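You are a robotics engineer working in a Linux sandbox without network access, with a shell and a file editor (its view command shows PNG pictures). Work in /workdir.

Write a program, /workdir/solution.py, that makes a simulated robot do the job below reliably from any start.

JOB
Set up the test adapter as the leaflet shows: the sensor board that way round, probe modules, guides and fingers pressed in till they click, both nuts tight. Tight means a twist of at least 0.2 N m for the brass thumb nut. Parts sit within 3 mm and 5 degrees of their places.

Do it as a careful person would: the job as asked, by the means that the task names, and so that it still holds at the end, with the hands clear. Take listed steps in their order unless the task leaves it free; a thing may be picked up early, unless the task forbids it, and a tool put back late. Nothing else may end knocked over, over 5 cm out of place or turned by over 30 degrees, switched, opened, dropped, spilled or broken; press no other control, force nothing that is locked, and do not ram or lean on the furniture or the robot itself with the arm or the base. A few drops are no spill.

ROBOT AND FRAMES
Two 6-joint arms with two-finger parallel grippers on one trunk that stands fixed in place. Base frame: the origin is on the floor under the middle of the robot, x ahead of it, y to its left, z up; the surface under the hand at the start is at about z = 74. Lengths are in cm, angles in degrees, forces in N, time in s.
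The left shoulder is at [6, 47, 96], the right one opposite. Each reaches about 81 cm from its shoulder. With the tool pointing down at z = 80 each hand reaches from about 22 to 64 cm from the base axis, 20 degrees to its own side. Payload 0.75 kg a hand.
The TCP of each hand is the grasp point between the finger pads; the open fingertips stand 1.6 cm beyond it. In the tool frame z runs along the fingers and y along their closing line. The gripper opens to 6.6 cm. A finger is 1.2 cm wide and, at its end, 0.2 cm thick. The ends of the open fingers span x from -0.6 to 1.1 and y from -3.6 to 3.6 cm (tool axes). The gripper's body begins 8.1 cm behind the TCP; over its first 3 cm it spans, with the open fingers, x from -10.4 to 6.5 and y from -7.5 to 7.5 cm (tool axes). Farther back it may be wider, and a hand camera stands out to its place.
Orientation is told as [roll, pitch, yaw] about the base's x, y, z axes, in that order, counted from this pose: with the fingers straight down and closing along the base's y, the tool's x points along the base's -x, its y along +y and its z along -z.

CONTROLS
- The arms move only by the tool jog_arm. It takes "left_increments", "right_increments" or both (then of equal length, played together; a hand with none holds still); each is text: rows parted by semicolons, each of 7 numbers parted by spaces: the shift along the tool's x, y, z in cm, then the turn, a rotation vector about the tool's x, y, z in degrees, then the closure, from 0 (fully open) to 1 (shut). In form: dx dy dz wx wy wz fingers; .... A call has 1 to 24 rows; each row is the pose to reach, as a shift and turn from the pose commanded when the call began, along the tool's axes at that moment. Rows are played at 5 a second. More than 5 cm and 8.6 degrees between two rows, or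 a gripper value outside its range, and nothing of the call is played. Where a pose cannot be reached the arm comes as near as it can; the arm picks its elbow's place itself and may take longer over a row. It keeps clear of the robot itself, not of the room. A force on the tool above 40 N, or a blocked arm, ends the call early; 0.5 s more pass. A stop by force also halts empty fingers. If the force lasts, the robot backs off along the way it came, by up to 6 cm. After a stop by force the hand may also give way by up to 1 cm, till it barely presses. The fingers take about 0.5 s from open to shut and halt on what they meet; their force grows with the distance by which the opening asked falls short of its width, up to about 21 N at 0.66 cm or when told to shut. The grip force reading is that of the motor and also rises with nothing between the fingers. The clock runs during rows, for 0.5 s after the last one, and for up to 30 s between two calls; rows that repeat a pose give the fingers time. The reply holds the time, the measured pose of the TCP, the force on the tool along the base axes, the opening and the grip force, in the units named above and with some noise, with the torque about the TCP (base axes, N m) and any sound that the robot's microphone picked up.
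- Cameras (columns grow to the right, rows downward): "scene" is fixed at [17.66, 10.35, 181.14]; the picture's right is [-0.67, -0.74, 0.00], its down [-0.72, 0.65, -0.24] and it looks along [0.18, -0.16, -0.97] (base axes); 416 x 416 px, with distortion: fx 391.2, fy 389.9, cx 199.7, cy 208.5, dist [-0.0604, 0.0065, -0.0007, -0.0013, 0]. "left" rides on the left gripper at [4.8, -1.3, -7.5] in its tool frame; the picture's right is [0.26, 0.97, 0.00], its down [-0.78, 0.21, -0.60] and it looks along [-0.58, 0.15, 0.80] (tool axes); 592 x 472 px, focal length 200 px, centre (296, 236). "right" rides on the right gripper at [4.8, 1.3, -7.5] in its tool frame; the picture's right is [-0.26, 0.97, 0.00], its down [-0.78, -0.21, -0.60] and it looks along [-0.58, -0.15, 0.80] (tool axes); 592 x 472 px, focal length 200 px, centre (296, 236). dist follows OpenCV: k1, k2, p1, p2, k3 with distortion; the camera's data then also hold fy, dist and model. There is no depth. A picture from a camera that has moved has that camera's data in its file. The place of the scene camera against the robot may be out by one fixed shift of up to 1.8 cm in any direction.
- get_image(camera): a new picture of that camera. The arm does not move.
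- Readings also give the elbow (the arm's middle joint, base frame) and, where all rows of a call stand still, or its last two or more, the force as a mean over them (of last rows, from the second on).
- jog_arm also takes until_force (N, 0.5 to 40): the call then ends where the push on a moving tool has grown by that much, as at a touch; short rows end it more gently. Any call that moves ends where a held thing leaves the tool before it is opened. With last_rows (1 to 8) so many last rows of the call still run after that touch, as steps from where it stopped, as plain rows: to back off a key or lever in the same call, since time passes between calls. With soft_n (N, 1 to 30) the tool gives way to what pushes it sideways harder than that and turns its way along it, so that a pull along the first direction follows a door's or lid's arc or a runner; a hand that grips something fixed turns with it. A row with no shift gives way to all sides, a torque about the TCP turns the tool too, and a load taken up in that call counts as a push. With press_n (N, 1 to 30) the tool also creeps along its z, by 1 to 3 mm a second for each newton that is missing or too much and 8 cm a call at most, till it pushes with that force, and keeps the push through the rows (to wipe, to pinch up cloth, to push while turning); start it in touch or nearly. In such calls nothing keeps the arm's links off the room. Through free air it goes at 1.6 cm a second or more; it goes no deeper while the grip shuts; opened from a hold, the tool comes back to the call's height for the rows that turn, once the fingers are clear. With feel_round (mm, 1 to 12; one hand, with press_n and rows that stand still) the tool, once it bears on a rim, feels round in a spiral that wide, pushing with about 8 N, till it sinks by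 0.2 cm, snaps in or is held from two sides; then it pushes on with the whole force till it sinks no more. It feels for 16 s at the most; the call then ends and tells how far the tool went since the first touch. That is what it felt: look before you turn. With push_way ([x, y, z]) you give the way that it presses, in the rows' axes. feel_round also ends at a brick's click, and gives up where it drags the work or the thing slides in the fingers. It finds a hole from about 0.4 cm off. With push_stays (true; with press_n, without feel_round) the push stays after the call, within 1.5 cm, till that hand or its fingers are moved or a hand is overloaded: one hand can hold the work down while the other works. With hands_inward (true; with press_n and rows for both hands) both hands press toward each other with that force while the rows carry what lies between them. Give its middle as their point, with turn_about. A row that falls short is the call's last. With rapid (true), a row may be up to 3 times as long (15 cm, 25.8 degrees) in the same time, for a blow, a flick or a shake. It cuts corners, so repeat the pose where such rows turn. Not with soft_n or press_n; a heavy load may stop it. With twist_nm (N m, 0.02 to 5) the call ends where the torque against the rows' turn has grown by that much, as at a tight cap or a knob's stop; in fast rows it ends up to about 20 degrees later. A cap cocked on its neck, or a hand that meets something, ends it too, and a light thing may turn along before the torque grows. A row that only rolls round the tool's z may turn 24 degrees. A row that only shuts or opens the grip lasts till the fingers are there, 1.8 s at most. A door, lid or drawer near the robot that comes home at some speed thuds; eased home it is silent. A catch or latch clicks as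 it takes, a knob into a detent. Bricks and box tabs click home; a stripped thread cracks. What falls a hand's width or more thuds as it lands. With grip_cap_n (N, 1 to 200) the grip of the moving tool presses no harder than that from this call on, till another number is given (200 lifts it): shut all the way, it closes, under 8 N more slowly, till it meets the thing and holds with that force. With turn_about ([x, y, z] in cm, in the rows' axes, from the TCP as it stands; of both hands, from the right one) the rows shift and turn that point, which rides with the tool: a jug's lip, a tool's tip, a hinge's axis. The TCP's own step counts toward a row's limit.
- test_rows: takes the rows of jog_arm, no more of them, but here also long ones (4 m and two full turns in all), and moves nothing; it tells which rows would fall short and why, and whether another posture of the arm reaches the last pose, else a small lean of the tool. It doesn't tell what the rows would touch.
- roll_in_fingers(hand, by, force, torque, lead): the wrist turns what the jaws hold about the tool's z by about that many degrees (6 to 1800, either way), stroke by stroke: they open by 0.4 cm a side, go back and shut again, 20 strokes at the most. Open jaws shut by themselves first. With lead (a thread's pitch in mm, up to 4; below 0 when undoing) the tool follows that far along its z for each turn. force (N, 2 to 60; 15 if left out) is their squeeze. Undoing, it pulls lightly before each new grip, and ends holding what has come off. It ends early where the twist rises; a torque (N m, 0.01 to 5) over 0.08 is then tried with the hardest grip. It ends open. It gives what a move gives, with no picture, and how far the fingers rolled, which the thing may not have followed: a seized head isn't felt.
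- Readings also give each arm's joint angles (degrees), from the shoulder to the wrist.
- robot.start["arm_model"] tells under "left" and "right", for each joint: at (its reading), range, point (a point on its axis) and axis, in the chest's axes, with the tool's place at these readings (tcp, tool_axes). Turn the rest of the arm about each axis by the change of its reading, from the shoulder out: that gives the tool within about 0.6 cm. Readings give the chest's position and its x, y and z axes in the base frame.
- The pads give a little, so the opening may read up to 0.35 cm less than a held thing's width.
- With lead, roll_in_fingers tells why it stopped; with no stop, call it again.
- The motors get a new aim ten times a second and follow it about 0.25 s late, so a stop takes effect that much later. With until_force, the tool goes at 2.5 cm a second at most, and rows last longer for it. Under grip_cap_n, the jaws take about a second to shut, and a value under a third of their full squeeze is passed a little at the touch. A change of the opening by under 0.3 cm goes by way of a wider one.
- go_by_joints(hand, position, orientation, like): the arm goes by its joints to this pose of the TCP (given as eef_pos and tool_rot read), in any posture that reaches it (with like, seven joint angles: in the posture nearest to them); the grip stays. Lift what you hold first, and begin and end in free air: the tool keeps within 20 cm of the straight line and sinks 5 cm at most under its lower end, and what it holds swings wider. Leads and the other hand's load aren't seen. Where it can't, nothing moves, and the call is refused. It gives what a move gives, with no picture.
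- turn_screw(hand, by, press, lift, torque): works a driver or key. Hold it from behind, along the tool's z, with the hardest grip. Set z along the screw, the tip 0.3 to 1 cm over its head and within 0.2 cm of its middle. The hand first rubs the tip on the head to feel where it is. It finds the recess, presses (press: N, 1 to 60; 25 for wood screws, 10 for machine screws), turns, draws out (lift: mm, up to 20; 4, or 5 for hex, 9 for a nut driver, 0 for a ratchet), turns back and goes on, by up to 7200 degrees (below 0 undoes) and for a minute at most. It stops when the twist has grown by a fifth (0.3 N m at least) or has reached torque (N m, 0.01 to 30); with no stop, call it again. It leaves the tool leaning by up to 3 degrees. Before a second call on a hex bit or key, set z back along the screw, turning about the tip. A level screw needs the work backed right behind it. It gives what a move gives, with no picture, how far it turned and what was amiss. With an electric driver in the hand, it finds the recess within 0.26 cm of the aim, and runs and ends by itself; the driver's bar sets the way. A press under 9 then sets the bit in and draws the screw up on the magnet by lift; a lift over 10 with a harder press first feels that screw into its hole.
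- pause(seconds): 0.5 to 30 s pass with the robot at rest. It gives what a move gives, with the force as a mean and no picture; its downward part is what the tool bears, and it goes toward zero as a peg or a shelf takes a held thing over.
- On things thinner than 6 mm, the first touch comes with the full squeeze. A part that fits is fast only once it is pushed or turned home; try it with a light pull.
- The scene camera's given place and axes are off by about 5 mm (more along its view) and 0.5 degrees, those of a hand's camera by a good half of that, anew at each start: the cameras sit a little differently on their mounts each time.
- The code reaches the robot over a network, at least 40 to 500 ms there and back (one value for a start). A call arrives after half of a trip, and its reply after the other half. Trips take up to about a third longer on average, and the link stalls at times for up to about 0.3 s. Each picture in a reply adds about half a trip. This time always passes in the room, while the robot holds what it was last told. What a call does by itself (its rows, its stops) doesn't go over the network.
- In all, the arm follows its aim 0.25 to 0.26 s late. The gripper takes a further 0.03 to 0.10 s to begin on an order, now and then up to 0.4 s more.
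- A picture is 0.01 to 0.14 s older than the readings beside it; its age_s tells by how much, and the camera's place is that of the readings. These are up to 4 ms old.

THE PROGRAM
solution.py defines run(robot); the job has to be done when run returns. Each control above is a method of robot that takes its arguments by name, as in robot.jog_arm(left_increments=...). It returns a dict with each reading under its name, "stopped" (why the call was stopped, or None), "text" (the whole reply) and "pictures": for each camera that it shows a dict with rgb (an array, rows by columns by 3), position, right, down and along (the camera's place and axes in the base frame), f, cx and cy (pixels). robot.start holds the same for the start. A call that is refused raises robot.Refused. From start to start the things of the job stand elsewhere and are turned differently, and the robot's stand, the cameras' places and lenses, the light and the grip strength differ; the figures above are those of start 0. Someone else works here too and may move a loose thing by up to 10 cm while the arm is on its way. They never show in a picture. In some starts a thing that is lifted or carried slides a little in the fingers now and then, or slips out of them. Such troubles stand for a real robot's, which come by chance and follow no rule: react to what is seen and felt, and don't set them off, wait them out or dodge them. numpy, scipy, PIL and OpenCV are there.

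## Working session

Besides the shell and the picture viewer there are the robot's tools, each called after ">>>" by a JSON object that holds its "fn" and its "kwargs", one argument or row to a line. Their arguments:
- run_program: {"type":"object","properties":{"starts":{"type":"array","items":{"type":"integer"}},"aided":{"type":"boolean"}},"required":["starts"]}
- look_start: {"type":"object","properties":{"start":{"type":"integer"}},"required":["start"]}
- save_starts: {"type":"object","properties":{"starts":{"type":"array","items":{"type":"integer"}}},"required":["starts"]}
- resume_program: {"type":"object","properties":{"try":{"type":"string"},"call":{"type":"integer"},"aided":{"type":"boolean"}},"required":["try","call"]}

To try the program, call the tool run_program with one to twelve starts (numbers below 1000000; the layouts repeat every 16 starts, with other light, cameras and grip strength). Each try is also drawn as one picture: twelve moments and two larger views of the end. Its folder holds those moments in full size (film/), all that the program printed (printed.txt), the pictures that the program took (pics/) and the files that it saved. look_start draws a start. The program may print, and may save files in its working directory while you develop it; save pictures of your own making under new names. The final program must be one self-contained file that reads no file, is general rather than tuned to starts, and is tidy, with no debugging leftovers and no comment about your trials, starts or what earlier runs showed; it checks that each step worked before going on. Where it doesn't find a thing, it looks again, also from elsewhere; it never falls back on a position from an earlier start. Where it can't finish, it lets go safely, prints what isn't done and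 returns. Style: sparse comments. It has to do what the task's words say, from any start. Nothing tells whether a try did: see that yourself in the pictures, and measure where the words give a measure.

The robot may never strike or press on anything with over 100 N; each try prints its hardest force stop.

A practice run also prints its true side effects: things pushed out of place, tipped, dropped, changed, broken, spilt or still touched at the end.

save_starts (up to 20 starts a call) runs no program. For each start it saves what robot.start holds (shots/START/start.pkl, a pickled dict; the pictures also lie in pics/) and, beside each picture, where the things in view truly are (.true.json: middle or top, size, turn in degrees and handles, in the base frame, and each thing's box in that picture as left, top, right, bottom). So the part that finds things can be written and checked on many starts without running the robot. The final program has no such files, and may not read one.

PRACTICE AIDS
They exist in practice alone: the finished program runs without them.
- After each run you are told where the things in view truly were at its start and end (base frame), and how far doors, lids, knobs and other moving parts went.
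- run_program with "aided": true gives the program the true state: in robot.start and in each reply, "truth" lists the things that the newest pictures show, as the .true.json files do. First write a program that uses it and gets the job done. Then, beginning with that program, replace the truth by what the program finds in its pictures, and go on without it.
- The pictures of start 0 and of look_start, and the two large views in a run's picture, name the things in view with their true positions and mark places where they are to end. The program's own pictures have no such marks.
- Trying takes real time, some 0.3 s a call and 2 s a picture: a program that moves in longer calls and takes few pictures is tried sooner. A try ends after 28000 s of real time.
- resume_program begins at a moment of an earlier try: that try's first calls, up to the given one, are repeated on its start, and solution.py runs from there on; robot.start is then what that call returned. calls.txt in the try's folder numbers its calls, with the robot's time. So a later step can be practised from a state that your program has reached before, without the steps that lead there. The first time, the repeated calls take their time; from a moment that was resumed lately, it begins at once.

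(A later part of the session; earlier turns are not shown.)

>>> {"fn": "run_program", "kwargs": {
  "starts": [1112,1113,1114,1115,1116,1117,1118,1121],
  "aided": true
}}

```text
start 1112: the program ran to its end; ended at 564 s after 282 calls; force stops 0; side effects: none; picture: runs/066_start1112/film.png
truly, at the start (base frame, cm): white board carrier middle [45.9, 32.0, 75.8], turned -125.0 degrees; green sensor board middle [53.1, 26.9, 76.0], turned -125.0 degrees; brown bridge bar middle [59.6, 22.4, 75.7], turned -125.0 degrees; short black sleeve middle [44.8, -13.2, 74.9], turned -98.0 degrees; tall silver sleeve middle [42.3, -3.4, 75.5], turned -66.0 degrees; short black sleeve middle [51.9, -18.1, 74.9], turned -71.0 degrees; tall silver sleeve middle [46.8, -18.6, 75.5], turned -64.0 degrees; red probe module middle [43.2, -25.3, 76.1], turned -115.0 degrees; blue probe module middle [39.1, -34.0, 76.1], turned -115.0 degrees; yellow probe module middle [48.4, -27.7, 76.1], turned -115.0 degrees; yellow probe module middle [46.4, -32.1, 76.1], turned -115.0 degrees; red probe module middle [41.2, -29.6, 76.1], turned -115.0 degrees; blue probe module middle [37.1, -38.3, 76.1], turned -115.0 degrees; black board guide middle [44.4, -36.4, 75.7], turned -115.0 degrees; brass thumb nut middle [69.8, -42.1, 74.7], turned -65.0 degrees; black board guide middle [42.3, -40.8, 75.7], turned -115.0 degrees
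truly, at the end (base frame, cm): white board carrier middle [58.5, -4.2, 78.6], turned -90.0 degrees; green sensor board middle [58.5, -4.2, 79.6], turned -90.0 degrees; brown bridge bar middle [59.6, 22.4, 75.7], turned -125.0 degrees; tall silver sleeve middle [42.3, -3.4, 75.5], turned -66.0 degrees; tall silver sleeve middle [46.8, -18.6, 75.5], turned -64.0 degrees; blue probe module middle [39.2, -34.1, 76.1], turned -114.0 degrees; yellow probe module middle [48.4, -27.8, 76.1], turned -115.0 degrees; yellow probe module middle [46.4, -32.2, 76.1], turned -115.0 degrees; red probe module middle [41.2, -29.7, 76.1], turned -115.0 degrees; blue probe module middle [37.2, -38.5, 76.1], turned -115.0 degrees; black board guide middle [58.5, 2.6, 79.3], turned -90.0 degrees; brass thumb nut middle [69.8, -42.1, 74.7], turned -65.0 degrees; black board guide middle [58.5, -11.1, 79.3], turned -89.0 degrees; brass thumb nut middle [54.5, -42.8, 74.7], turned -108.0 degrees; white pressure finger middle [64.2, -25.1, 77.1], turned -96.0 degrees; white pressure finger middle [63.8, -29.5, 77.1], turned -96.0 degrees

start 1113: the program ran to its end; ended at 671 s after 319 calls; force stops 0; side effects: none; picture: runs/066_start1113/film.png
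truly, at the start (base frame, cm): white board carrier middle [49.2, 18.5, 75.8], turned -74.0 degrees; green sensor board middle [57.7, 20.8, 76.0], turned -74.0 degrees; brown bridge bar middle [65.3, 22.9, 75.7], turned -74.0 degrees; short black sleeve middle [45.5, -11.3, 74.9], turned -73.0 degrees; tall silver sleeve middle [51.2, 2.8, 75.5], turned -90.0 degrees; short black sleeve middle [46.0, 3.4, 74.9], turned -55.0 degrees; tall silver sleeve middle [56.6, -21.1, 75.5], turned -76.0 degrees; red probe module middle [42.8, -20.1, 76.1], turned -124.0 degrees; blue probe module middle [37.4, -28.0, 76.1], turned -124.0 degrees; yellow probe module middle [47.6, -23.4, 76.1], turned -124.0 degrees; yellow probe module middle [44.9, -27.3, 76.1], turned -124.0 degrees; red probe module middle [40.1, -24.1, 76.1], turned -124.0 degrees; blue probe module middle [34.7, -32.0, 76.1], turned -124.0 degrees; black board guide middle [42.2, -31.3, 75.7], turned -124.0 degrees; brass thumb nut middle [56.7, -30.8, 74.7], turned -78.0 degrees; black board guide middle [39.5, -35.3, 75.7], turned -124.0 degrees
truly, at the end (base frame, cm): white board carrier middle [58.5, -4.2, 78.6], turned -90.0 degrees; green sensor board middle [58.4, -4.2, 79.6], turned -90.0 degrees; brown bridge bar middle [65.3, 22.9, 75.7], turned -74.0 degrees; short black sleeve middle [58.5, -13.7, 77.1], turned -87.0 degrees; tall silver sleeve middle [51.2, 2.8, 75.5], turned -90.0 degrees; short black sleeve middle [58.5, 5.4, 77.1], turned -47.0 degrees; tall silver sleeve middle [56.6, -21.1, 75.5], turned -76.0 degrees; blue probe module middle [37.5, -28.2, 76.1], turned -123.0 degrees; yellow probe module middle [47.6, -23.3, 76.1], turned -124.0 degrees; yellow probe module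 middle [45.0, -27.4, 76.1], turned -123.0 degrees; red probe module middle [40.2, -24.1, 76.1], turned -123.0 degrees; blue probe module middle [34.9, -32.2, 76.1], turned -123.0 degrees; black board guide middle [58.5, 2.6, 79.3], turned -90.0 degrees; brass thumb nut middle [56.7, -30.8, 74.7], turned -78.0 degrees; black board guide middle [58.4, -11.1, 79.3], turned 90.0 degrees; brass thumb nut middle [62.0, -46.5, 74.7], turned -67.0 degrees
red probe module: the red probe module has turned too far in the fingers
red probe module: the red probe module has slid round in the fingers

start 1114: the program ran to its end; ended at 557 s after 293 calls; force stops 0; side effects: none; picture: runs/066_start1114/film.png
truly, at the start (base frame, cm): white board carrier middle [39.8, 25.3, 75.8], turned -84.0 degrees; green sensor board middle [48.6, 26.2, 76.0], turned -84.0 degrees; brown bridge bar middle [56.4, 27.0, 75.7], turned -84.0 degrees; short black sleeve middle [53.6, 11.4, 74.9], turned -74.0 degrees; tall silver sleeve middle [46.6, 8.5, 75.5], turned -115.0 degrees; short black sleeve middle [54.2, -18.9, 74.9], turned -79.0 degrees; tall silver sleeve middle [51.4, -1.8, 75.5], turned -90.0 degrees; red probe module middle [37.3, -28.1, 76.1], turned -59.0 degrees; blue probe module middle [42.1, -36.4, 76.1], turned -59.0 degrees; yellow probe module middle [42.3, -25.2, 76.1], turned -59.0 degrees; yellow probe module middle [44.7, -29.3, 76.1], turned -59.0 degrees; red probe module middle [39.7, -32.3, 76.1], turned -59.0 degrees; blue probe module middle [44.6, -40.5, 76.1], turned -59.0 degrees; black board guide middle [47.1, -33.4, 75.7], turned -59.0 degrees; brass thumb nut middle [75.1, -31.2, 74.7], turned -112.0 degrees; black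 board guide middle [49.6, -37.6, 75.7], turned -59.0 degrees
truly, at the end (base frame, cm): white board carrier middle [58.5, -4.2, 78.6], turned 90.0 degrees; green sensor board middle [58.6, -4.2, 79.6], turned -90.0 degrees; brown bridge bar middle [56.4, 27.0, 75.7], turned -84.0 degrees; tall silver sleeve middle [46.6, 8.5, 75.5], turned -115.0 degrees; tall silver sleeve middle [51.4, -1.8, 75.5], turned -90.0 degrees; blue probe module middle [42.1, -36.4, 76.1], turned -60.0 degrees; yellow probe module middle [42.3, -25.2, 76.1], turned -60.0 degrees; yellow probe module middle [44.7, -29.3, 76.1], turned -60.0 degrees; red probe module middle [39.7, -32.3, 76.1], turned -60.0 degrees; blue probe module middle [44.6, -40.5, 76.1], turned -60.0 degrees; black board guide middle [58.5, 2.7, 79.3], turned -91.0 degrees; brass thumb nut middle [75.1, -31.2, 74.7], turned -112.0 degrees; black board guide middle [58.5, -11.0, 79.3], turned 90.0 degrees; brass thumb nut middle [58.9, -44.8, 74.7], turned -87.0 degrees; white pressure finger middle [61.8, -22.0, 77.1], turned -68.0 degrees; white pressure finger middle [63.5, -26.2, 77.1], turned -68.0 degrees

start 1115: the program ran to its end; ended at 503 s after 276 calls; force stops 0; side effects: none; picture: runs/066_start1115/film.png
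truly, at the start (base frame, cm): white board carrier middle [36.2, 29.0, 75.8], turned -109.0 degrees; green sensor board middle [44.6, 26.1, 76.0], turned -109.0 degrees; brown bridge bar middle [52.0, 23.6, 75.7], turned -109.0 degrees; short black sleeve middle [47.1, -0.1, 74.9], turned -64.0 degrees; tall silver sleeve middle [49.7, 7.3, 75.5], turned -88.0 degrees; short black sleeve middle [47.8, -12.5, 74.9], turned -126.0 degrees; tall silver sleeve middle [42.3, -14.1, 75.5], turned -114.0 degrees; red probe module middle [43.9, -28.4, 76.1], turned -75.0 degrees; blue probe module middle [46.5, -37.6, 76.1], turned -75.0 degrees; yellow probe module middle [49.5, -26.8, 76.1], turned -75.0 degrees; yellow probe module middle [50.8, -31.4, 76.1], turned -75.0 degrees; red probe module middle [45.2, -33.0, 76.1], turned -75.0 degrees; blue probe module middle [47.7, -42.2, 76.1], turned -75.0 degrees; black board guide middle [52.1, -36.1, 75.7], turned -75.0 degrees; brass thumb nut middle [69.5, -37.9, 74.7], turned -86.0 degrees; black board guide middle [53.3, -40.7, 75.7], turned -75.0 degrees
truly, at the end (base frame, cm): white board carrier middle [58.5, -4.2, 78.6], turned -90.0 degrees; green sensor board middle [58.5, -4.2, 79.6], turned -90.0 degrees; brown bridge bar middle [52.0, 23.6, 75.7], turned -109.0 degrees; short black sleeve middle [58.5, 5.3, 77.1], turned -67.0 degrees; tall silver sleeve middle [49.7, 7.3, 75.5], turned -88.0 degrees; tall silver sleeve middle [34.7, -14.1, 75.5], turned -116.0 degrees; blue probe module middle [46.4, -37.6, 76.1], turned -75.0 degrees; yellow probe module middle [49.5, -26.8, 76.1], turned -75.0 degrees; yellow probe module middle [50.7, -31.5, 76.1], turned -75.0 degrees; red probe module middle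 [45.2, -33.0, 76.1], turned -75.0 degrees; blue probe module middle [47.7, -42.2, 76.1], turned -75.0 degrees; black board guide middle [58.5, 2.7, 79.3], turned -91.0 degrees; black board guide middle [58.5, -11.0, 79.3], turned -90.0 degrees; brass thumb nut middle [71.1, -43.0, 74.7], turned -54.0 degrees; white pressure finger middle [60.8, -19.4, 77.1], turned -90.0 degrees; white pressure finger middle [60.8, -23.9, 77.1], turned -90.0 degrees

start 1116: the program ran to its end; ended at 555 s after 239 calls; force stops 0; side effects: none; picture: runs/066_start1116/film.png
truly, at the start (base frame, cm): white board carrier middle [38.5, 23.4, 75.8], turned -65.0 degrees; green sensor board middle [46.4, 27.2, 76.0], turned -65.0 degrees; brown bridge bar middle [53.6, 30.5, 75.7], turned -65.0 degrees; short black sleeve middle [50.4, -7.0, 74.9], turned -94.0 degrees; tall silver sleeve middle [41.5, 5.5, 75.5], turned -73.0 degrees; short black sleeve middle [50.5, 0.3, 74.9], turned -66.0 degrees; tall silver sleeve middle [39.4, -1.7, 75.5], turned -80.0 degrees; red probe module middle [35.7, -24.6, 76.1], turned -68.0 degrees; blue probe module middle [39.3, -33.5, 76.1], turned -68.0 degrees; yellow probe module middle [41.1, -22.5, 76.1], turned -68.0 degrees; yellow probe module middle [42.9, -26.9, 76.1], turned -68.0 degrees; red probe module middle [37.5, -29.1, 76.1], turned -68.0 degrees; blue probe module middle [41.0, -38.0, 76.1], turned -68.0 degrees; black board guide middle [44.6, -31.4, 75.7], turned -68.0 degrees; brass thumb nut middle [75.7, -38.5, 74.7], turned -122.0 degrees; black board guide middle [46.4, -35.8, 75.7], turned -68.0 degrees
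truly, at the end (base frame, cm): white board carrier middle [58.5, -4.2, 78.6], turned 90.0 degrees; green sensor board middle [58.5, -4.3, 79.6], turned -90.0 degrees; brown bridge bar middle [53.6, 30.5, 75.7], turned -65.0 degrees; tall silver sleeve middle [41.5, 5.5, 75.5], turned -73.0 degrees; tall silver sleeve middle [39.4, -1.7, 75.5], turned -80.0 degrees; blue probe module middle [39.4, -33.6, 76.1], turned -68.0 degrees; yellow probe module middle [41.1, -22.5, 76.1], turned -68.0 degrees; yellow probe module middle [42.9, -26.9, 76.1], turned -68.0 degrees; red probe module middle [37.6, -29.1, 76.1], turned -68.0 degrees; blue probe module middle [41.2, -38.0, 76.1], turned -68.0 degrees; black board guide middle [58.5, 2.6, 79.3], turned -91.0 degrees; brass thumb nut middle [75.7, -38.5, 74.7], turned -122.0 degrees; black board guide middle [58.5, -11.1, 79.3], turned 90.0 degrees; brass thumb nut middle [60.9, -42.9, 74.7], turned -95.0 degrees; white pressure finger middle [67.1, -18.2, 77.1], turned -107.0 degrees; white pressure finger middle [65.8, -22.5, 77.1], turned -107.0 degrees

start 1117: the program ran to its end; ended at 576 s after 281 calls; force stops 0; side effects: none; picture: runs/066_start1117/film.png
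truly, at the start (base frame, cm): white board carrier middle [47.3, 30.6, 75.8], turned -94.0 degrees; green sensor board middle [56.1, 30.1, 76.0], turned -94.0 degrees; brown bridge bar middle [64.0, 29.6, 75.7], turned -94.0 degrees; short black sleeve middle [46.4, 1.1, 74.9], turned -56.0 degrees; tall silver sleeve middle [46.2, 8.4, 75.5], turned -90.0 degrees; short black sleeve middle [48.1, -3.9, 74.9], turned -117.0 degrees; red probe module middle [34.1, -28.4, 76.1], turned -55.0 degrees; blue probe module middle [39.6, -36.2, 76.1], turned -55.0 degrees; yellow probe module middle [38.8, -25.0, 76.1], turned -55.0 degrees; yellow probe module middle [41.6, -28.9, 76.1], turned -55.0 degrees; red probe module middle [36.9, -32.3, 76.1], turned -55.0 degrees; blue probe module middle [42.4, -40.1, 76.1], turned -55.0 degrees; black board guide middle [44.4, -32.8, 75.7], turned -55.0 degrees; brass thumb nut middle [63.6, -37.7, 74.7], turned -86.0 degrees; black board guide middle [47.1, -36.8, 75.7], turned -55.0 degrees; brass thumb nut middle [56.3, -43.8, 74.7], turned -93.0 degrees
truly, at the end (base frame, cm): white board carrier middle [58.5, -4.1, 78.6], turned -90.0 degrees; green sensor board middle [58.5, -4.2, 79.6], turned -90.0 degrees; brown bridge bar middle [64.0, 29.6, 75.7], turned -94.0 degrees; tall silver sleeve middle [46.2, 8.4, 75.5], turned -90.0 degrees; tall silver sleeve middle [50.1, -12.1, 75.5], turned -126.0 degrees; blue probe module middle [39.5, -36.2, 76.1], turned -55.0 degrees; yellow probe module middle [38.8, -25.0, 76.1], turned -55.0 degrees; yellow probe module middle [41.5, -28.9, 76.1], turned -55.0 degrees; red probe module middle [36.7, -32.2, 76.1], turned -55.0 degrees; blue probe module middle [42.2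, -40.1, 76.1], turned -55.0 degrees; black board guide middle [58.5, 2.7, 79.3], turned -91.0 degrees; brass thumb nut middle [63.6, -37.7, 74.7], turned -86.0 degrees; black board guide middle [58.5, -11.0, 79.3], turned 90.0 degrees; brass thumb nut middle [56.3, -43.8, 74.7], turned -93.0 degrees; white pressure finger middle [62.7, -23.7, 77.1], turned -77.0 degrees; white pressure finger middle [63.7, -28.1, 77.1], turned -77.0 degrees

start 1118: the program ran to its end; ended at 78 s after 37 calls; force stops 2, the hardest at 48 N; side effects: none; picture: runs/066_start1118/film.png
truly, at the start (base frame, cm): white board carrier middle [42.8, 18.9, 75.8], turned -66.0 degrees; green sensor board middle [50.9, 22.4, 76.0], turned -66.0 degrees; brown bridge bar middle [58.1, 25.6, 75.7], turned -66.0 degrees; short black sleeve middle [44.1, -1.3, 74.9], turned -95.0 degrees; tall silver sleeve middle [42.6, -5.0, 75.5], turned -103.0 degrees; short black sleeve middle [49.2, -13.0, 74.9], turned -84.0 degrees; tall silver sleeve middle [47.2, -18.5, 75.5], turned -58.0 degrees; red probe module middle [36.0, -28.7, 76.1], turned -58.0 degrees; blue probe module middle [41.1, -36.8, 76.1], turned -58.0 degrees; yellow probe module middle [40.9, -25.6, 76.1], turned -58.0 degrees; yellow probe module middle [43.4, -29.6, 76.1], turned -58.0 degrees; red probe module middle [38.5, -32.7, 76.1], turned -58.0 degrees; blue probe module middle [43.6, -40.9, 76.1], turned -58.0 degrees; black board guide middle [46.0, -33.7, 75.7], turned -58.0 degrees; brass thumb nut middle [63.3, -38.0, 74.7], turned -109.0 degrees; black board guide middle [48.5, -37.8, 75.7], turned -58.0 degrees
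truly, at the end (base frame, cm): white board carrier middle [42.8, 18.9, 75.8], turned -66.0 degrees; green sensor board middle [50.9, 22.4, 76.0], turned -66.0 degrees; brown bridge bar middle [58.1, 25.6, 75.7], turned -66.0 degrees; short black sleeve middle [44.1, -1.3, 74.9], turned -95.0 degrees; tall silver sleeve middle [42.6, -5.0, 75.5], turned -103.0 degrees; short black sleeve middle [49.2, -13.0, 74.9], turned -84.0 degrees; tall silver sleeve middle [47.2, -18.5, 75.5], turned -58.0 degrees; red probe module middle [36.0, -28.7, 76.1], turned -58.0 degrees; blue probe module middle [41.1, -36.8, 76.1], turned -58.0 degrees; yellow probe module middle [40.9, -25.6, 76.1], turned -58.0 degrees; yellow probe module middle [43.4, -29.6, 76.1], turned -58.0 degrees; red probe module middle [38.5, -32.7, 76.1], turned -58.0 degrees; blue probe module middle [43.6, -40.9, 76.1], turned -58.0 degrees; black board guide middle [46.0, -33.7, 75.7], turned -58.0 degrees; brass thumb nut middle [63.3, -38.0, 74.7], turned -109.0 degrees; black board guide middle [48.5, -37.8, 75.7], turned -58.0 degrees
STOPPED stopped in row 11 (right hand): the force on the tool passed its limit at 45 N (the readings are from after the stop)
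stopped in row 5 (right hand): the force on the tool passed its limit at 48 N (the readings are from after the stop)

start 1121: the program ran to its end; ended at 512 s after 256 calls; force stops 0; side effects: none; picture: runs/066_start1121/film.png
truly, at the start (base frame, cm): white board carrier middle [42.4, 26.4, 75.8], turned -72.0 degrees; green sensor board middle [50.8, 29.2, 76.0], turned -72.0 degrees; brown bridge bar middle [58.3, 31.7, 75.7], turned -72.0 degrees; short black sleeve middle [43.1, -0.3, 74.9], turned -94.0 degrees; tall silver sleeve middle [44.1, 4.3, 75.5], turned -103.0 degrees; short black sleeve middle [49.7, -2.2, 74.9], turned -84.0 degrees; tall silver sleeve middle [43.5, -12.8, 75.5], turned -51.0 degrees; red probe module middle [48.3, -26.5, 76.1], turned -124.0 degrees; blue probe module middle [42.9, -34.4, 76.1], turned -124.0 degrees; yellow probe module middle [53.1, -29.7, 76.1], turned -124.0 degrees; yellow probe module middle [50.4, -33.7, 76.1], turned -124.0 degrees; red probe module middle [45.6, -30.4, 76.1], turned -124.0 degrees; blue probe module middle [40.2, -38.3, 76.1], turned -124.0 degrees; black board guide middle [47.7, -37.7, 75.7], turned -124.0 degrees; brass thumb nut middle [64.0, -37.1, 74.7], turned -87.0 degrees; black board guide middle [45.0, -41.6, 75.7], turned -124.0 degrees
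truly, at the end (base frame, cm): white board carrier middle [58.5, -4.3, 78.6], turned 90.0 degrees; green sensor board middle [58.5, -4.3, 79.6], turned -90.0 degrees; brown bridge bar middle [58.3, 31.7, 75.7], turned -72.0 degrees; tall silver sleeve middle [44.1, 4.3, 75.5], turned -103.0 degrees; tall silver sleeve middle [43.5, -12.8, 75.5], turned -51.0 degrees; blue probe module middle [43.0, -34.5, 76.1], turned -123.0 degrees; yellow probe module middle [53.1, -29.7, 76.1], turned -123.0 degrees; yellow probe module middle [50.4, -33.7, 76.1], turned -124.0 degrees; red probe module middle [45.6, -30.5, 76.1], turned -124.0 degrees; blue probe module middle [40.3, -38.5, 76.1], turned -124.0 degrees; black board guide middle [58.5, 2.6, 79.3], turned -91.0 degrees; brass thumb nut middle [64.0, -37.1, 74.7], turned -87.0 degrees; black board guide middle [58.5, -11.1, 79.3], turned -88.0 degrees; brass thumb nut middle [66.0, -42.4, 74.7], turned -124.0 degrees; white pressure finger middle [67.4, -22.4, 77.1], turned -101.0 degrees; white pressure finger middle [66.6, -26.8, 77.1], turned -101.0 degrees
```

```bash
cd /workdir && cut -c1-260 runs/066_start1118/out.txt | tail -60; ls runs/066_start1118/s runs/066_start1118/pics; cat runs/066_start1118/calls.txt | cut -c1-160 | tail -15
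```

```text
calib left True 3 [-0.03 -0.09 -0.21  1.39 -0.33  1.16 -0.3  -0.02 -0.35  0.04  0.02 -0.01] [58.33 -4.59 76.2  -0.52]
go left [ 24.  56. 100.] floor 81.0 least 1.00 wanted 0.90 24
go right [ 51.83 -14.59  92.2 ] floor 81.0 least 1.00 wanted 0.90 21
calib right True 1 [-0.36 -0.33 -0.08  1.68 -0.13 -1.17 -0.25 -0.18 -0.22 -0.01 -0.01 -0.03] [58.64 -4.24 76.2  -0.21]
go right [54.14 -8.24 90.2 ] floor 81.0 least 1.00 wanted 0.90 13
calib right True 2 [-0.83 -0.15 -0.05  2.59 -0.56 -2.46 -0.24 -0.18 -0.22 -0.03 -0.09 -0.06] [58.77 -4.11 76.2   0.04]
go right [ 57.27 -16.11  88.2 ] floor 81.0 least 1.00 wanted 0.90 27
calib right True 3 [-0.88 -0.22  0.02  2.69 -0.61 -2.58 -0.24 -0.18 -0.22 -0.05 -0.09 -0.06] [58.77 -4.1  76.2   0.08]
leaflet 0.87 0.80
found leaflet [70.12 -5.88 73.99] -1.6
scene tray ['0.81', '0.63', '0.61']
scene finger stand ['0.81', '0.80', '0.80', '0.79', '0.77']
scene carrier ['0.94', '0.68', '0.67', '0.66', '0.65']
scene sensor board ['0.88']
scene bar ['0.99']
hints [array([ 43.  , -32.28]), array([ 57.82, -57.42]), array([43.3 , 20.52]), array([51.22, 23.58]), array([58.42, 26.52])]
go right [ 40.68 -34.62  87.99] floor 81.0 least 1.00 wanted 0.90 15
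  cand tray 0 [ 42.38 -33.56  74.  ] yaw 33 score 0.83 share 0.90 n 130
  cand tray 0 [ 47.36 -39.44  74.  ] yaw 48 score 0.65 share 0.27 n 35
  spot 1.73 (0, array([ 42.42, -33.17,  74.66])) #0
  cand finger stand 0 [ 40.52 -36.2   74.  ] yaw 32 score 0.79 share 0.42 n 48
  cand finger stand 0 [ 45.8  -36.86  74.  ] yaw 134 score 0.71 share 0.36 n 38
  cand finger stand 0 [ 41.48 -30.38  74.  ] yaw 138 score 0.59 share 0.21 n 16
  spot 1.21 (0, array([ 40.58, -35.96,  76.1 ])) #1
  spot 0.00 #2 TRUE [42.8, 18.9, 75.8] y-66 t0
  spot 0.00 #3 TRUE [50.9, 22.4, 76.0] y-66 t0
  spot 0.00 #4 TRUE [58.1, 25.6, 75.7] y-66 t0
  cand tray 0 [ 42.38 -33.56  74.  ] yaw 33 score 0.83 share 0.90 n 130
  cand tray 0 [ 47.36 -39.44  74.  ] yaw 48 score 0.65 share 0.27 n 35
  spot 1.73 (0, array([ 42.42, -33.17,  74.66])) #5
found tray [ 42.42 -33.17  74.06] 32.2
fill [('red', np.int64(0), '0.90'), ('blu', np.int64(2), '0.91'), ('yel', np.int64(4), '1.00'), ('gui', np.int64(7), '1.00'), ('red', np.int64(1), '0.88'), ('blu', np.int64(3), '0.91'), ('yel', np.int64(5), '1.00'), ('gui', np.int64(6), '0.96')]
  spot 0.00 #6
  spot 0.00 #7
go right [ 54.6  -58.11  87.99] floor 81.0 least 1.00 wanted 0.90 12
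  cand finger stand 0 [ 64.22 -67.82  74.  ] yaw 48 score 0.71 share 0.47 n 30
  cand finger stand 0 [ 47.78 -69.74  74.  ] yaw 166 score 0.70 share 0.10 n 7
  cand finger stand 0 [ 59.78 -65.42  74.  ] yaw 84 score 0.69 share 0.20 n 18
  cand finger stand 0 [ 51.02 -65.12  74.  ] yaw 94 score 0.68 share 0.33 n 32
  cand finger stand 0 [ 69.2 -70.4  74. ] yaw 2 score 0.67 share 0.14 n 8
  spot 1.18 (0, array([ 64.36, -68.05,  76.11])) #8
  spot 0.00 #9 TRUE [42.8, 18.9, 75.8] y-66 t0
  spot 0.00 #10 TRUE [50.9, 22.4, 76.0] y-66 t0
  spot 0.00 #11 TRUE [58.1, 25.6, 75.7] y-66 t0
  cand finger stand 0 [ 64.22 -67.82  74.  ] yaw 48 score 0.71 share 0.47 n 30
  cand finger stand 0 [ 47.78 -69.74  74.  ] yaw 166 score 0.70 share 0.10 n 7
  cand finger stand 0 [ 59.78 -65.42  74.  ] yaw 84 score 0.69 share 0.20 n 18
  cand finger stand 0 [ 51.02 -65.12  74.  ] yaw 94 score 0.68 share 0.33 n 32
  cand finger stand 0 [ 69.2 -70.4  74. ] yaw 2 score 0.67 share 0.14 n 8
  spot 1.18 (0, array([ 64.36, -68.05,  76.11])) #12
go right [ 59.93 -67.85  90.99] floor 81.0 least 1.00 wanted 0.90 9
  cand finger stand 0 [ 60.9  -66.83  74.  ] yaw 92 score 0.71 share 0.36 n 30
  cand finger stand 0 [ 65.28 -70.37  74.  ] yaw 12 score 0.70 share 0.39 n 32
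  spot 1.10 (0, array([ 66.12, -70.14,  76.11])) #13
go right [ 24. -56. 100.] floor 81.0 least 1.00 wanted 0.90 18
   << 33 jog_arm stopped in row 11 (right hand): the force on the tool passed its limit at 45 N (the readings are from after the stop); the commanded pose is now the measured one stopped in row 11 (right hand): the force on the tool passed its limit at 45 N (t
STOPPED stopped in row 11 (right hand): the force on the tool passed its limit at 45 N (the readings are from after the stop)
go right [ 24. -56. 100.] floor 81.0 least 1.00 wanted 0.90 12
   << 37 jog_arm stopped in row 5 (right hand): the force on the tool passed its limit at 48 N (the readings are from after the stop); the commanded pose is now the measured one stopped in row 5 (right hand): the force on the tool passed its limit at 48 N (the
END calls 37
runs/066_start1118/pics:
000_left.json
000_left.png
000_right.json
000_right.png
000_scene.json
000_scene.png
008_scene.json
008_scene.png
012_left.json
012_left.png
014_left.json
014_left.png
018_left.json
018_left.png
023_right.json
023_right.png
025_right.json
025_right.png
029_right.json
029_right.png
033_right.json
033_right.png
037_right.json
037_right.png
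041_right.json
041_right.png

runs/066_start1118/s:
000_spot.jpg
001_spot.jpg
002_spot.jpg
003_spot.jpg
004_spot.jpg
005_spot.jpg
006_spot.jpg
007_spot.jpg
008_spot.jpg
009_spot.jpg
010_spot.jpg
011_spot.jpg
012_spot.jpg
013_spot.jpg
23 54.6 s jog_arm
24 58.5 s jog_arm
25 58.7 s get_image
26 60.7 s jog_arm
27 63.9 s jog_arm
28 64.1 s get_image
29 66.0 s jog_arm
30 68.5 s jog_arm
31 68.6 s get_image
32 70.0 s jog_arm
33 72.7 s jog_arm
34 74.3 s pause
35 75.4 s go_by_joints
36 76.8 s jog_arm
37 78.4 s jog_arm
```

View /workdir/runs/066_start1118/film.png

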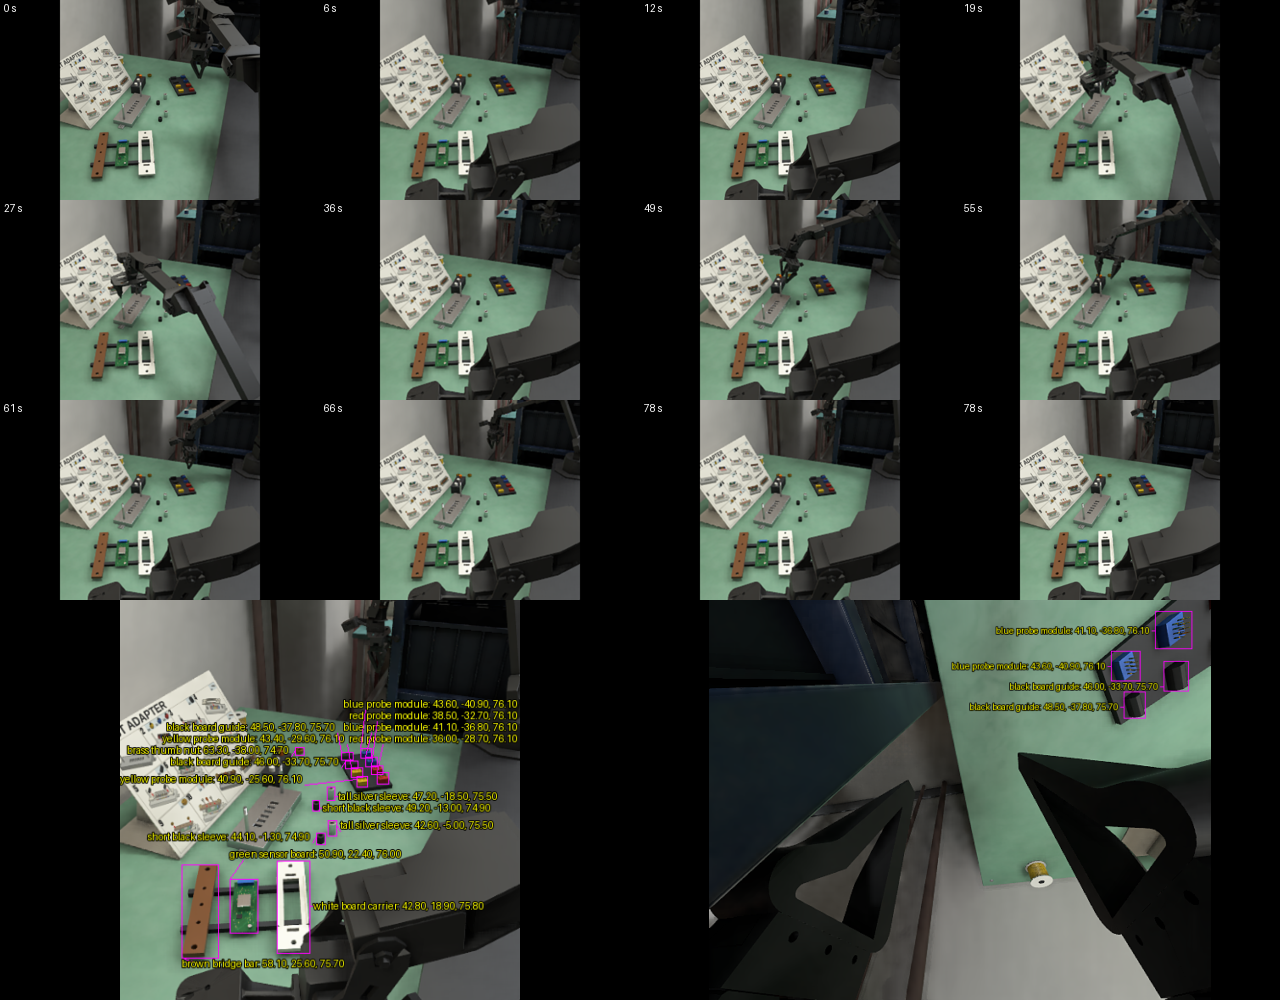

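```bash
cd /workdir && cat src/f_bench.py
```

```text
# ---------------------------------------------------------- finding the parts

WORK_AREA = ((53.0, -5.0), (28.0, 52.0))
ASIDE = frame((24, -56, 100), leaning(-25, 5))
BASE_VIEWS = (((-6.5, -10, 16), 30, 15), ((-4.5, -4, 14), 0, 35), ((-1.5, -12, 12), 80, 30))
SWEEP = ((48, -11), (48, 6), (50, -30), (66, -36), (50, 26), (34, -22), (34, -2), (34, 20), (64, 22), (45, -48))
TOPS = {TRAY: 1.2, STAND: 4.2, BASE: 0.0, CARRIER: PLATE, BOARD: 0.16, BAR: BRIDGE}
ALONE = [('mat', rim((0, 0), np.full(2, 4.0), 1.0), 4.0)]
TIPPED = np.array([0.6, 0.6, 1.0, 7.0, 12.0, 4.0])
HOLES = {TRAY: POCKETS, STAND: STANDS}
BLENDS = {'black': (TRAY, STAND), 'grey': (BASE, CARRIER)}
GROUND = dict.fromkeys((CARRIER, BOARD, BAR), TABLE + 1.2)


def colour_match(view, thing, pose):
    """How well the picture shows a thing's own colour at that pose."""
    colour, points, _ = thing.rest.spots[0]
    points = apply(pose @ inv(thing.rest.pose), points)
    points = points[view.sees(view.project(points))]
    return tint(view, colour, points[None])[0] if len(points) else 0.0


def turned_round(view, kind, pose):
    """Whether this is the sensor board, with its blue connector at the other end than that pose has it."""
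    own, other = tint(view, 'blue', np.array([apply(T, CONNECTOR) for T in (pose, pose @ HALF_TURN)]))
    return kind is BOARD and other > own + 0.35


def as_laid_out(kind, area):
    """The kind, rests and levels of a search for a thing that nobody has dropped."""
    return kind, kind.rests[:1], [(GROUND.get(kind, TABLE), area, None)]


class Bench:
    """Keeps track of the things on the table, looks for them, and leads the hands clear of them."""

    def __init__(self, robot):
        self.robot, self.things, self.heard, self.misses, self.shunned = robot, [], [], [], []
        self.arms = [Arm(robot, side, self.heard) for side in ('left', 'right')]
        self.hold = self.active = self.rig = self.scene = None

    def every(self, kind):
        return [thing for thing in self.things if thing.kind is kind]

    def placed(self, *skip):
        skip += (self.hold.thing,) if self.hold else ()
        return [(thing.kind.shape, thing.pose) for thing in self.things
                if thing not in skip and not thing.astray and not (thing.holder and thing.holder.astray)]

    def in_view(self, *skip):
        return self.placed(*skip) + ([(self.hold.thing.kind.shape, self.hold.place)] if self.hold else [])

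    def go(self, arm, T):
        """Travels to T at the lowest height that keeps the hand and its load clear."""
        if self.active not in (None, arm):
            self.go(self.active, sided(self.active.side, ASIDE))
        self.active = arm
        if arm.lost:
            arm.regain()
        room, hold = Room(self.placed()), self.hold
        parts = [TIP_CORNERS] + ([apply(hold.pose, skin(hold.thing.kind.shape)[::5])] if hold else [])
        hang = max(pose[2, 3] - apply(pose, np.vstack(parts))[:, 2].min() for pose in (arm.pose, T))

        def leeway(q):
            pose = forward(arm.side, q + arm.errors[:6])
            fingers, body = room.clearance(arm.side, pose, arm.width)
            return min(fingers, body - 0.3, room.distance(hold.thing.kind.shape, pose @ hold.pose) if hold else 1.0)

        wanted = min(1.0, leeway(arm.q) - 0.1, leeway(arm.joints(T)) - 0.1)
        close = norm(gap(arm.pose, T)[:2]) < 3 and norm(gap(arm.pose, T)[3:]) < 20
        best = -np.inf, None
        for floor in (0.0, 81.0, 83.5, 86.0, 89.0, 94.0)[not close:]:
            path = arm.way(T, floor + hang)
            least = min(leeway((a + b) / 2) for a, b in zip(path, path[1:]))
            least = min([least] + [leeway(q) for q in path])
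            best = (least, path) if least > best[0] + 0.1 else best
            if least >= wanted:
                break
        dbg('go', arm.side, T[:3, 3], 'floor', floor, 'least %.2f wanted %.2f' % (best[0], wanted), len(path))
        if best[0] < min(wanted, 0.0) - 0.2:
            raise Halt('the %s hand has no free way' % arm.side)
        arm.follow(best[1])

    def widen(self, arm, width):
        """Sets the empty fingers to that width, higher up if something is in their way."""
        room = Room(self.placed())
        clear = [room.clearance(arm.side, arm.pose, w)[0] for w in np.linspace(arm.width, width, 8)]
        if min(clear) < min(0.25, clear[0] - 0.05):
            dbg('  widen higher', min(clear), clear[0])
            self.go(arm, shifted(arm.pose, max(88 - arm.pose[2, 3], 2) * UP))
        arm.fingers(width, 1)

    def overview(self):
        """A scene picture; where a dark arm may hide the table, the picture from the start shines through."""
        picture = self.robot.get_image(camera='scene')['pictures']['scene']
        view, before = View(picture), View(self.robot.start['pictures']['scene'])
        hidden = sum(arm.silhouette(view) for arm in self.arms)[..., None] > 0
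        self.scene = View(dict(picture, rgb=np.maximum(view.rgb, before.rgb * hidden)))
        return self.scene

    def vantage(self, place, height=21.0):
        """Takes a hand camera over that place on the table; returns the arm, or None if it is out of reach."""
        for arm in sorted(self.arms, key=lambda a: norm(a.shoulder[:2] - place) - 8 * (a is self.active)):
            way = unit(np.r_[place - arm.shoulder[:2], 0])
            for tilt in (5, 12, 19, 26, 33):
                R = leaning(np.degrees(np.arctan2(way[1], way[0])), tilt)
                eye = np.r_[place, TABLE + height] - way * height * np.tan(np.radians(tilt + 17))
                T = frame(eye - R @ arm.nominal[:3, 3], R)
                if strain(arm, T) < 2.5 and min(Room(self.placed()).clearance(arm.side, T, OPEN)) > 1.5:
                    self.widen(arm, OPEN)
                    self.go(arm, T)
                    return arm
        return None

    def outlooks(self, places):
        for place in places:
            arm = self.vantage(np.array(place, float))
            if arm:
                yield arm, arm.look(), (place, (14, 14))

    def supports(self, kind, area):
        """The levels on which a thing may lie in that area: height, part of the area, and what carries it."""
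        levels = [(z, area, None) for z in {TABLE, GROUND.get(kind, TABLE)}]
        overhang = 4.0 * (kind in TOPS)
        for thing in self.things:
            if thing.kind in TOPS and not thing.astray and kind not in (TRAY, STAND):
                outline = apply(thing.pose, skin(thing.kind.shape))[:, :2]
                low = np.maximum(outline.min(0) - overhang, np.subtract(*area))
                high = np.minimum(outline.max(0) + overhang, np.add(*area))
                if (high > low).all():
                    levels.append((thing.pose[2, 3] + TOPS[thing.kind], ((low + high) / 2, (high - low) / 2),
                                   None if overhang else thing))
        return levels

    def room_for(self, view, kind, pose, support):
        """Whether a thing could lie like that: on its support, in sight, and clear of the known things."""
        others = self.placed(*(self.every(LEAFLET) if kind in TOPS else ()))
        middle = apply(pose, skin(kind.shape).mean(0, keepdims=True))
        if support and (np.abs(apply(inv(support.pose), middle[0])) - skin(support.kind.shape).max(0))[:2].max() > 0.3:
            return False
        return Room(others).distance(kind.shape, pose) > -0.35 and not any(
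            norm(apply(T, skin(shape).mean(0)) - middle) < 1.25 or distance_to(shape, apply(inv(T), middle))[0] < 0.3
            or shape.hides(apply(inv(T), view.pose[:3, 3]), apply(inv(T), middle), 0)[0] for shape, T in others)

    def proposals(self, view, kind, rests, levels, faint=False):
        """Where the colours fit a thing of that kind, best first: score, rest, pose and support."""
        found = []
        for rest in rests:
            yaws = np.arange(0, max(rest.span, 1), 6 if np.ptp(skin(kind.shape)) > 10 else 15)
            for z, part, support in levels:
                found += [(score, rest, level @ rest.pose, support)
                          for score, level in hunt(view, rest.spots, part, z, yaws, 5, faint)
                          if score > 0.55 - 0.1 * faint and self.room_for(view, kind, level @ rest.pose, support)]
        return sorted(found, key=lambda option: -option[0])

    def postures(self, view, kind, proposals):
        """For each coloured blob among the proposals, the ways to lie that match its outline."""
        eye, middle, blobs, found = view.pose[:3, 3], kind.paint[0][1].mean(0), [], []
        for score, seen, pose, support in proposals:
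            ray, floor, tried = apply(pose, middle) - eye, (pose @ inv(seen.pose))[2, 3], []
            if len(blobs) > 4 or any(on is support and norm(np.cross(unit(other), ray)) < 1.5 for other, on in blobs):
                continue
            blobs.append((ray, support))
            for rest in kind.rests:
                for yaw in range(0, max(rest.span, 1), 15):
                    T = frame(floor * UP, rz(yaw)) @ rest.pose
                    at = apply(T, middle)
                    match, T = cover(view, kind.paint, shifted(T, eye + ray * (at[2] - eye[2]) / ray[2] - at), 0.9)
                    tried.append((score + 0.6 * (match - 0.55), rest, T, support))
            tried.sort(key=lambda option: -option[0])
            firsts = [next(option for option in tried if option[1] is rest) for rest in kind.rests]
            found += [option for k, option in enumerate(tried) if (k < 3 or any(option is first for first in firsts))
                      and self.room_for(view, kind, option[2], support)]
        return sorted(found, key=lambda option: -option[0])

    def tracings(self, view, kind, levels):
        """Proposals by edges alone, for a small thing on supports of its own colour."""
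        found = []
        for z, part, support in levels:
            places = corners(*(np.arange(c - h, c + h, 0.2) for c, h in zip(*part)), (z,))
            places = places[distance_to(support.kind.shape, apply(inv(support.pose), places)) < 0.2]
            for rest in kind.rests:
                traced = trace(view, kind.shape, rest.pose, places, range(0, max(rest.span, 1), 12))
                found += [(score + 0.12 * (support.kind in HOLES), rest, T, support)
                          for score, T in traced if score > 0.55]
        found.sort(key=lambda option: -option[0])
        return list(islice((option for option in found[:300] if self.room_for(view, kind, *option[2:])), 6))

    def candidates(self, view, kind, levels):
        """Proposals for a small thing that has fallen: on the table, on other things, or back into a holder."""
        plain, alike, sunk = [], [], {}
        for z, part, support in levels:
            blends = support and support.kind in BLENDS.get(kind.paint[0][0], ())
            (alike if blends else plain).append((z, part, support))
        found = self.postures(view, kind, self.proposals(view, kind, kind.rests, plain))[:10]
        found += self.tracings(view, kind, alike)
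        for score, _, pose, support in reversed(found):
            for hole in HOLES.get(support and support.kind, ()):
                if norm(apply(support.pose, hole)[:2] - apply(pose, skin(kind.shape).mean(0))[:2]) < 1.3:
                    sunk[tuple(hole)] = score, kind.rests[0], support.pose @ frame(hole), support
        return found + list(sunk.values())

    def fit(self, arm, view, shape, pose, rest, own, others):
        """Fits a shape that lies near that pose; own is the doubt about it in its level frame."""
        cov = self.rig.doubt(arm, pose) + np.linalg.inv(carried(spread(own), rest.pose))
        fit = locate(view, shape, pose, np.linalg.inv(cov), others)
        if np.ptp(skin(shape)[:, 1]) > 20 and fit.share < 0.8:  # a long plate also matches when slid along its length
            other = locate(view, shape, fit.pose, spread(0.1, 2.5, 0.04, 0.12, 0.12, 0.5), others)
            return other if other.share > fit.share + 0.05 else fit
        return fit

    def spot(self, arm, view, kind, rests, levels):
        """The thing of that kind that colours and edges bear out best in a hand camera's view: merit, rest and pose."""
        best, plate = (0.0, None, None), kind in TOPS and len(levels) > 1
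        if len(rests) > 1:
            found = self.candidates(view, kind, levels)
        else:  # farther back than the base plate, the leaflet would pass for a fallen plate
            found = [option for option in self.proposals(view, kind, rests, levels, plate)
                     if not plate or gap(self.rig.base(), option[2])[0] < 6.5][:7]
        for score, rest, pose, _ in found:
            turn = 0.01 if not rest.span else 3 if kind in TOPS else 9
            fit = self.fit(arm, view, kind.shape, pose, rest, (0.35, 0.35, 0.05, 0.5, 0.5, turn), self.placed())
            if plate:  # a fallen plate may lie tipped, and its sheen may hide its colour
                tipped = fit
                for scale in (1.0, 0.6):
                    tipped = self.fit(arm, view, kind.shape, tipped.pose, rest, scale * TIPPED, self.placed())
                fit = tipped if tipped.share > fit.share + 0.07 else fit
                score += 0.35 * (fit.share > 0.7 and fit.count > 60)
            merit = score + fit.share - 0.15 * sum(r is rest and norm(gap(T, pose)[:2]) < 1.2 for r, T in self.misses)
            dbg('  cand', kind.name, kind.rests.index(rest), pose[:3, 3], 'yaw %.0f score %.2f share %.2f n %d' % (yaw_of(pose @ inv(rest.pose)), score, fit.share, fit.count))
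            if fit.share > 0.35 and fit.count > 5 and merit > best[0]:
                best = merit, rest, fit.pose @ HALF_TURN if turned_round(view, kind, fit.pose) else fit.pose
        dbg('  spot %.2f' % best[0], best[1] and (kind.rests.index(best[1]), apply(best[2], skin(kind.shape).mean(0))), snap('spot', view, [(kind.shape, best[2])] if best[1] else []), truth(self.robot, kind))
        return best

    def seek(self, arm, view, kind, rests, levels):
        """Looks for a thing in that view, and closer if in doubt; returns a margin (over 0 if sure), rest and pose."""
        (merit, rest, pose), least = self.spot(arm, view, kind, rests, levels), 1.6
        if 1.15 < merit and (merit < least or len(rests) > 1):
            arm = self.vantage(pose[:2, 3], 24.0 if kind in TOPS else 17.0)
            if arm:
                area, least = (pose[:2, 3], (2.5, 2.5)), 1.48
                merit, rest, pose = self.spot(arm, arm.look(), kind, rests, [(z, area, on) for z, _, on in levels])
        return merit - least, rest, pose

    def shift(self, thing, pose):
        """Moves a thing in the record, with what it holds."""
        for other in self.things:
            if other.holder is thing:
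                other.pose = pose @ inv(thing.pose) @ other.pose
        thing.pose = pose

    def holder_of(self, kind, pose):
        """The holder in which a part at that pose sticks, if any."""
        for holder in self.things:
            points = apply(inv(holder.pose) @ pose, skin(kind.shape))
            if holder.kind in HOLES and distance_to(holder.kind.shape, points).min() < -0.45:
                return holder
        return None

    def find(self, thing):
        """Looks for a thing that has gone astray: near its last place first, then all over the table."""
        kind, last = thing.kind, thing.pose[:2, 3]
        shift = 3.0 * rz(137 * thing.searches)[:2, 0] * bool(thing.searches)
        around = [last + step for step in ((0, 0), (-9, 0), (0, -10), (0, 10), (7, 0))]
        distinct = kind not in TOPS and kind.rests[0].spots[0][0] in HUES
        best, sure = (-0.3 * distinct, None, None), 0.0 if distinct or kind in TOPS else 0.24
        for places in (around, sorted(SWEEP, key=lambda place: norm(place - last))):
            for arm, view, area in self.outlooks(places + shift):
                found = self.seek(arm, view, kind, kind.rests, self.supports(kind, area))
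                best = found if found[0] > best[0] else best
                if best[0] > sure:
                    break
            margin, rest, pose = best
            if rest and (distinct or margin > sure or places is not around):
                thing.holder = None if kind in TOPS else self.holder_of(kind, pose)
                thing.rest, thing.astray, thing.fumbles = rest, False, thing.fumbles + 2 * (margin <= 0)
                return self.shift(thing, min((pose @ turn for turn in kind.turns[:1 if kind.round else 2]),
                                             key=lambda T: norm(between(thing.pose, T)[3:])))
        thing.searches += 1
        raise Missing('the %s is nowhere to be seen' % kind.name)

    def sight(self, arm, thing):
        """Measures a thing, with its holder, from close by; marks it as astray if it isn't there."""
        view, main = arm.look(), thing.holder or thing
        shape, kids = Shape().add(main.kind.shape), [other for other in self.things if other.holder is main]
        for kid in kids:
            shape.add(kid.kind.shape, apply(inv(main.pose), kid.pose[:3, 3]))
        tip, turn = (0.12 if main.rest is main.kind.rests[0] else 2.0), (2.0 if main.kind in TOPS else 6.0)
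        own = 0.6, 0.6, 0.04, tip, tip, turn if main.rest.span else 0.01
        own = 0.6 * TIPPED if main.kind in TOPS and lean_of(main.pose) > 1.5 else own
        fit = self.fit(arm, view, shape, main.pose, main.rest, own, self.placed(main, *kids))
        match = colour_match(view, thing, fit.pose @ inv(main.pose) @ thing.pose)
        dbg('sight', thing.kind.name, 'share %.2f n %d tint %.2f' % (fit.share, fit.count, match), between(main.pose, fit.pose), snap('sight', view, [(shape, fit.pose)]))
        if fit.share < (0.42 if main.kind in TOPS else 0.5) or (match < 0.2 and fit.share < 0.7 and not kids) \
                or turned_round(view, main.kind, fit.pose):
            main.astray = True
            self.misses.append((main.rest, main.pose))
            raise Halt('the %s is not where it was' % main.kind.name)
        self.shift(main, fit.pose)
        if match < 0.2 and thing.holder:
            thing.astray, thing.holder = True, None
            raise Halt('the %s is not in its holder' % thing.kind.name)

    def calibrate(self, base):
        self.rig = Rig(self.arms, base)
        for arm in self.arms:
            known, good = self.rig.learn_mount(arm, self.robot.start['pictures'][arm.side]), 0
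            for place, heading, tilt in BASE_VIEWS * 2:
                T = sided(arm.side, frame(place, leaning(heading, tilt)))
                self.go(arm, shifted(T, self.rig.base()[:3, 3]))
                picture = self.robot.get_image(camera=arm.side)['pictures'][arm.side]
                known = known or self.rig.learn_mount(arm, picture)
                good += self.rig.learn_base(arm, arm.view_of(picture), BASE.shape) is not None
                dbg('calib', arm.side, known, good, arm.errors, self.rig.state[24:])
                if good == len(BASE_VIEWS):
                    break
            if good < 2:
                raise Halt('the %s camera cannot make out the base plate' % arm.side)
        self.scene.pose = shifted(self.scene.pose, (self.rig.base() - base)[:3, 3] * [1, 1, 0])

    def add(self, kind, pose):
        thing = Thing(kind, pose @ kind.turns[1] if len(kind.turns) == 2 and abs(yaw_of(pose)) >= 90 else pose)
        self.things.append(thing)
        dbg('found', kind.name, pose[:3, 3], '%.1f' % yaw_of(thing.pose))
        return thing

    def fill(self, view, holder, places, kinds, height):
        """Shares the kinds out among a holder's places by the colours seen there."""
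        spots = apply(holder.pose, places[:, None] + patch((0, 0), (1.0, 1.0), height))
        match = np.array([tint(view, kind.rests[0].spots[0][0], spots) for kind in kinds])
        for k, i in zip(*linear_sum_assignment(-match)):
            self.things.append(Thing(kinds[k], holder.pose @ frame(places[i]), holder))
        dbg('fill', [(kinds[k].name[:3], i, '%.2f' % match[k, i]) for k, i in zip(*linear_sum_assignment(-match))])

    def survey(self):
        """Finds the base plate, calibrates the arms on it, and finds every part."""
        for arm in self.arms:
            self.go(arm, sided(arm.side, ASIDE))
        for _ in range(3):
            found = self.proposals(self.overview(), *as_laid_out(BASE, WORK_AREA))
            if found and found[0][0] > 0.9:
                break
        if not found:
            raise Halt('the base plate is nowhere to be seen')
        base = self.add(BASE, found[0][2])
        self.calibrate(base.pose)
        base.pose = self.rig.base()
        self.find_leaflet(base.pose)
        self.gather([TRAY, STAND, CARRIER, BOARD, BAR])
        self.gather(2 * [NUT, SHORT_SLEEVE, TALL_SLEEVE])
        dbg(snap('scene', self.scene, self.placed()))

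    def glimpse(self, missing):
        """Takes from a steep scene picture what it shows beyond doubt; returns places to look for the rest."""
        hints = []
        for kind in dict.fromkeys(missing):
            if kind in (SHORT_SLEEVE, TALL_SLEEVE):
                found = hunt(self.scene, kind.rests[0].spots + ALONE, WORK_AREA, TABLE, [0], 2)
                hints += [pose[:2, 3] for _, pose in found]
                continue
            found = self.proposals(self.scene, *as_laid_out(kind, WORK_AREA))
            dbg('scene', kind.name, ['%.2f' % f[0] for f in found])
            for score, _, pose, _ in found[:missing.count(kind)]:
                if score > 0.8 and self.scene.pose[2, 2] < -0.9 and self.room_for(self.scene, kind, pose, None):
                    self.stock(self.scene, self.add(kind, pose))
                    missing.remove(kind)
                else:
                    hints.append(pose[:2, 3])
        dbg('hints', hints)
        return hints

    def gather(self, missing):
        """Finds a thing of each of these kinds, upright and in its first place."""
        places = self.glimpse(missing) + list(SWEEP) + list(np.add(SWEEP, (4, 7)))
        unknown = (place for place in places
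                   if missing and min(norm(thing.pose[:2, 3] - place) for thing in self.things) > 1.5)
        for arm, view, area in self.outlooks(unknown):
            kinds = list(dict.fromkeys(missing))
            while kinds:
                merits = {kind: self.spot(arm, view, *as_laid_out(kind, area))[0] for kind in kinds}
                best = max(merits, key=merits.get)
                margin, _, pose = self.seek(arm, view, *as_laid_out(best, area))
                if margin > 0:
                    self.stock(view, self.add(best, pose))
                    missing.remove(best)
                kinds = [kind for kind in kinds
                         if merits[kind] > 1.15 and kind in missing and (margin > 0 or kind is not best)]
        if missing:
            raise Halt('not found: ' + ', '.join(kind.name for kind in missing))

    def find_leaflet(self, base):
        """Notes the card that leans back behind the base plate."""
        behind, lean = (base[:2, 3] + (14, 0), (8, 25)), frame(turn=ry(32))
        for score, level in hunt(self.scene, LEAFLET.rests[0].spots, behind, TABLE, np.arange(-30, 31, 4)):
            fit = locate(self.scene, LEAFLET.shape, level @ frame((1, 0, 0)) @ lean,
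                         carried(spread(0.6, 1.5, 0.05, 0.1, 2, 2), lean))
            dbg('leaflet %.2f %.2f' % (score, fit.share))
            if score > 0.7 or fit.share > 0.5:
                self.add(LEAFLET, fit.pose if fit.share > 0.5 else level @ lean)

    def find_rack(self, view):
        """Notes the black rails under the three plates, so that they aren't taken for a part later."""
        middle = np.mean([self.every(kind)[0].pose for kind in (CARRIER, BAR)], 0)
        level = frame(np.r_[middle[:2, 3], TABLE], rz(yaw_of(middle)))
        places = apply(level, corners((0,), np.arange(-1.8, 1.9, 0.15), (0,)))
        scores = likeness(view, RACK.rests[0].spots, places, level[:3, :3])
        dbg('rack %.2f' % scores.max(), scores.argmax() * 0.15 - 1.8)
        if scores.max() > 0.55:
            self.add(RACK, frame(places[scores.argmax()], level[:3, :3]))

    def stock(self, view, thing):
        """Notes what comes with a thing that was found in this view."""
        if thing.kind in (CARRIER, BAR) and self.every(CARRIER) and self.every(BAR):
            self.find_rack(view)
        if thing.kind is TRAY:
            self.fill(view, thing, POCKETS, 2 * [RED, BLUE, YELLOW, GUIDE], 0.9)
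        if thing.kind is STAND:
            self.fill(view, thing, STANDS, [WHITE_PIN, WHITE_PIN, ORANGE_PIN], 1.2)
```

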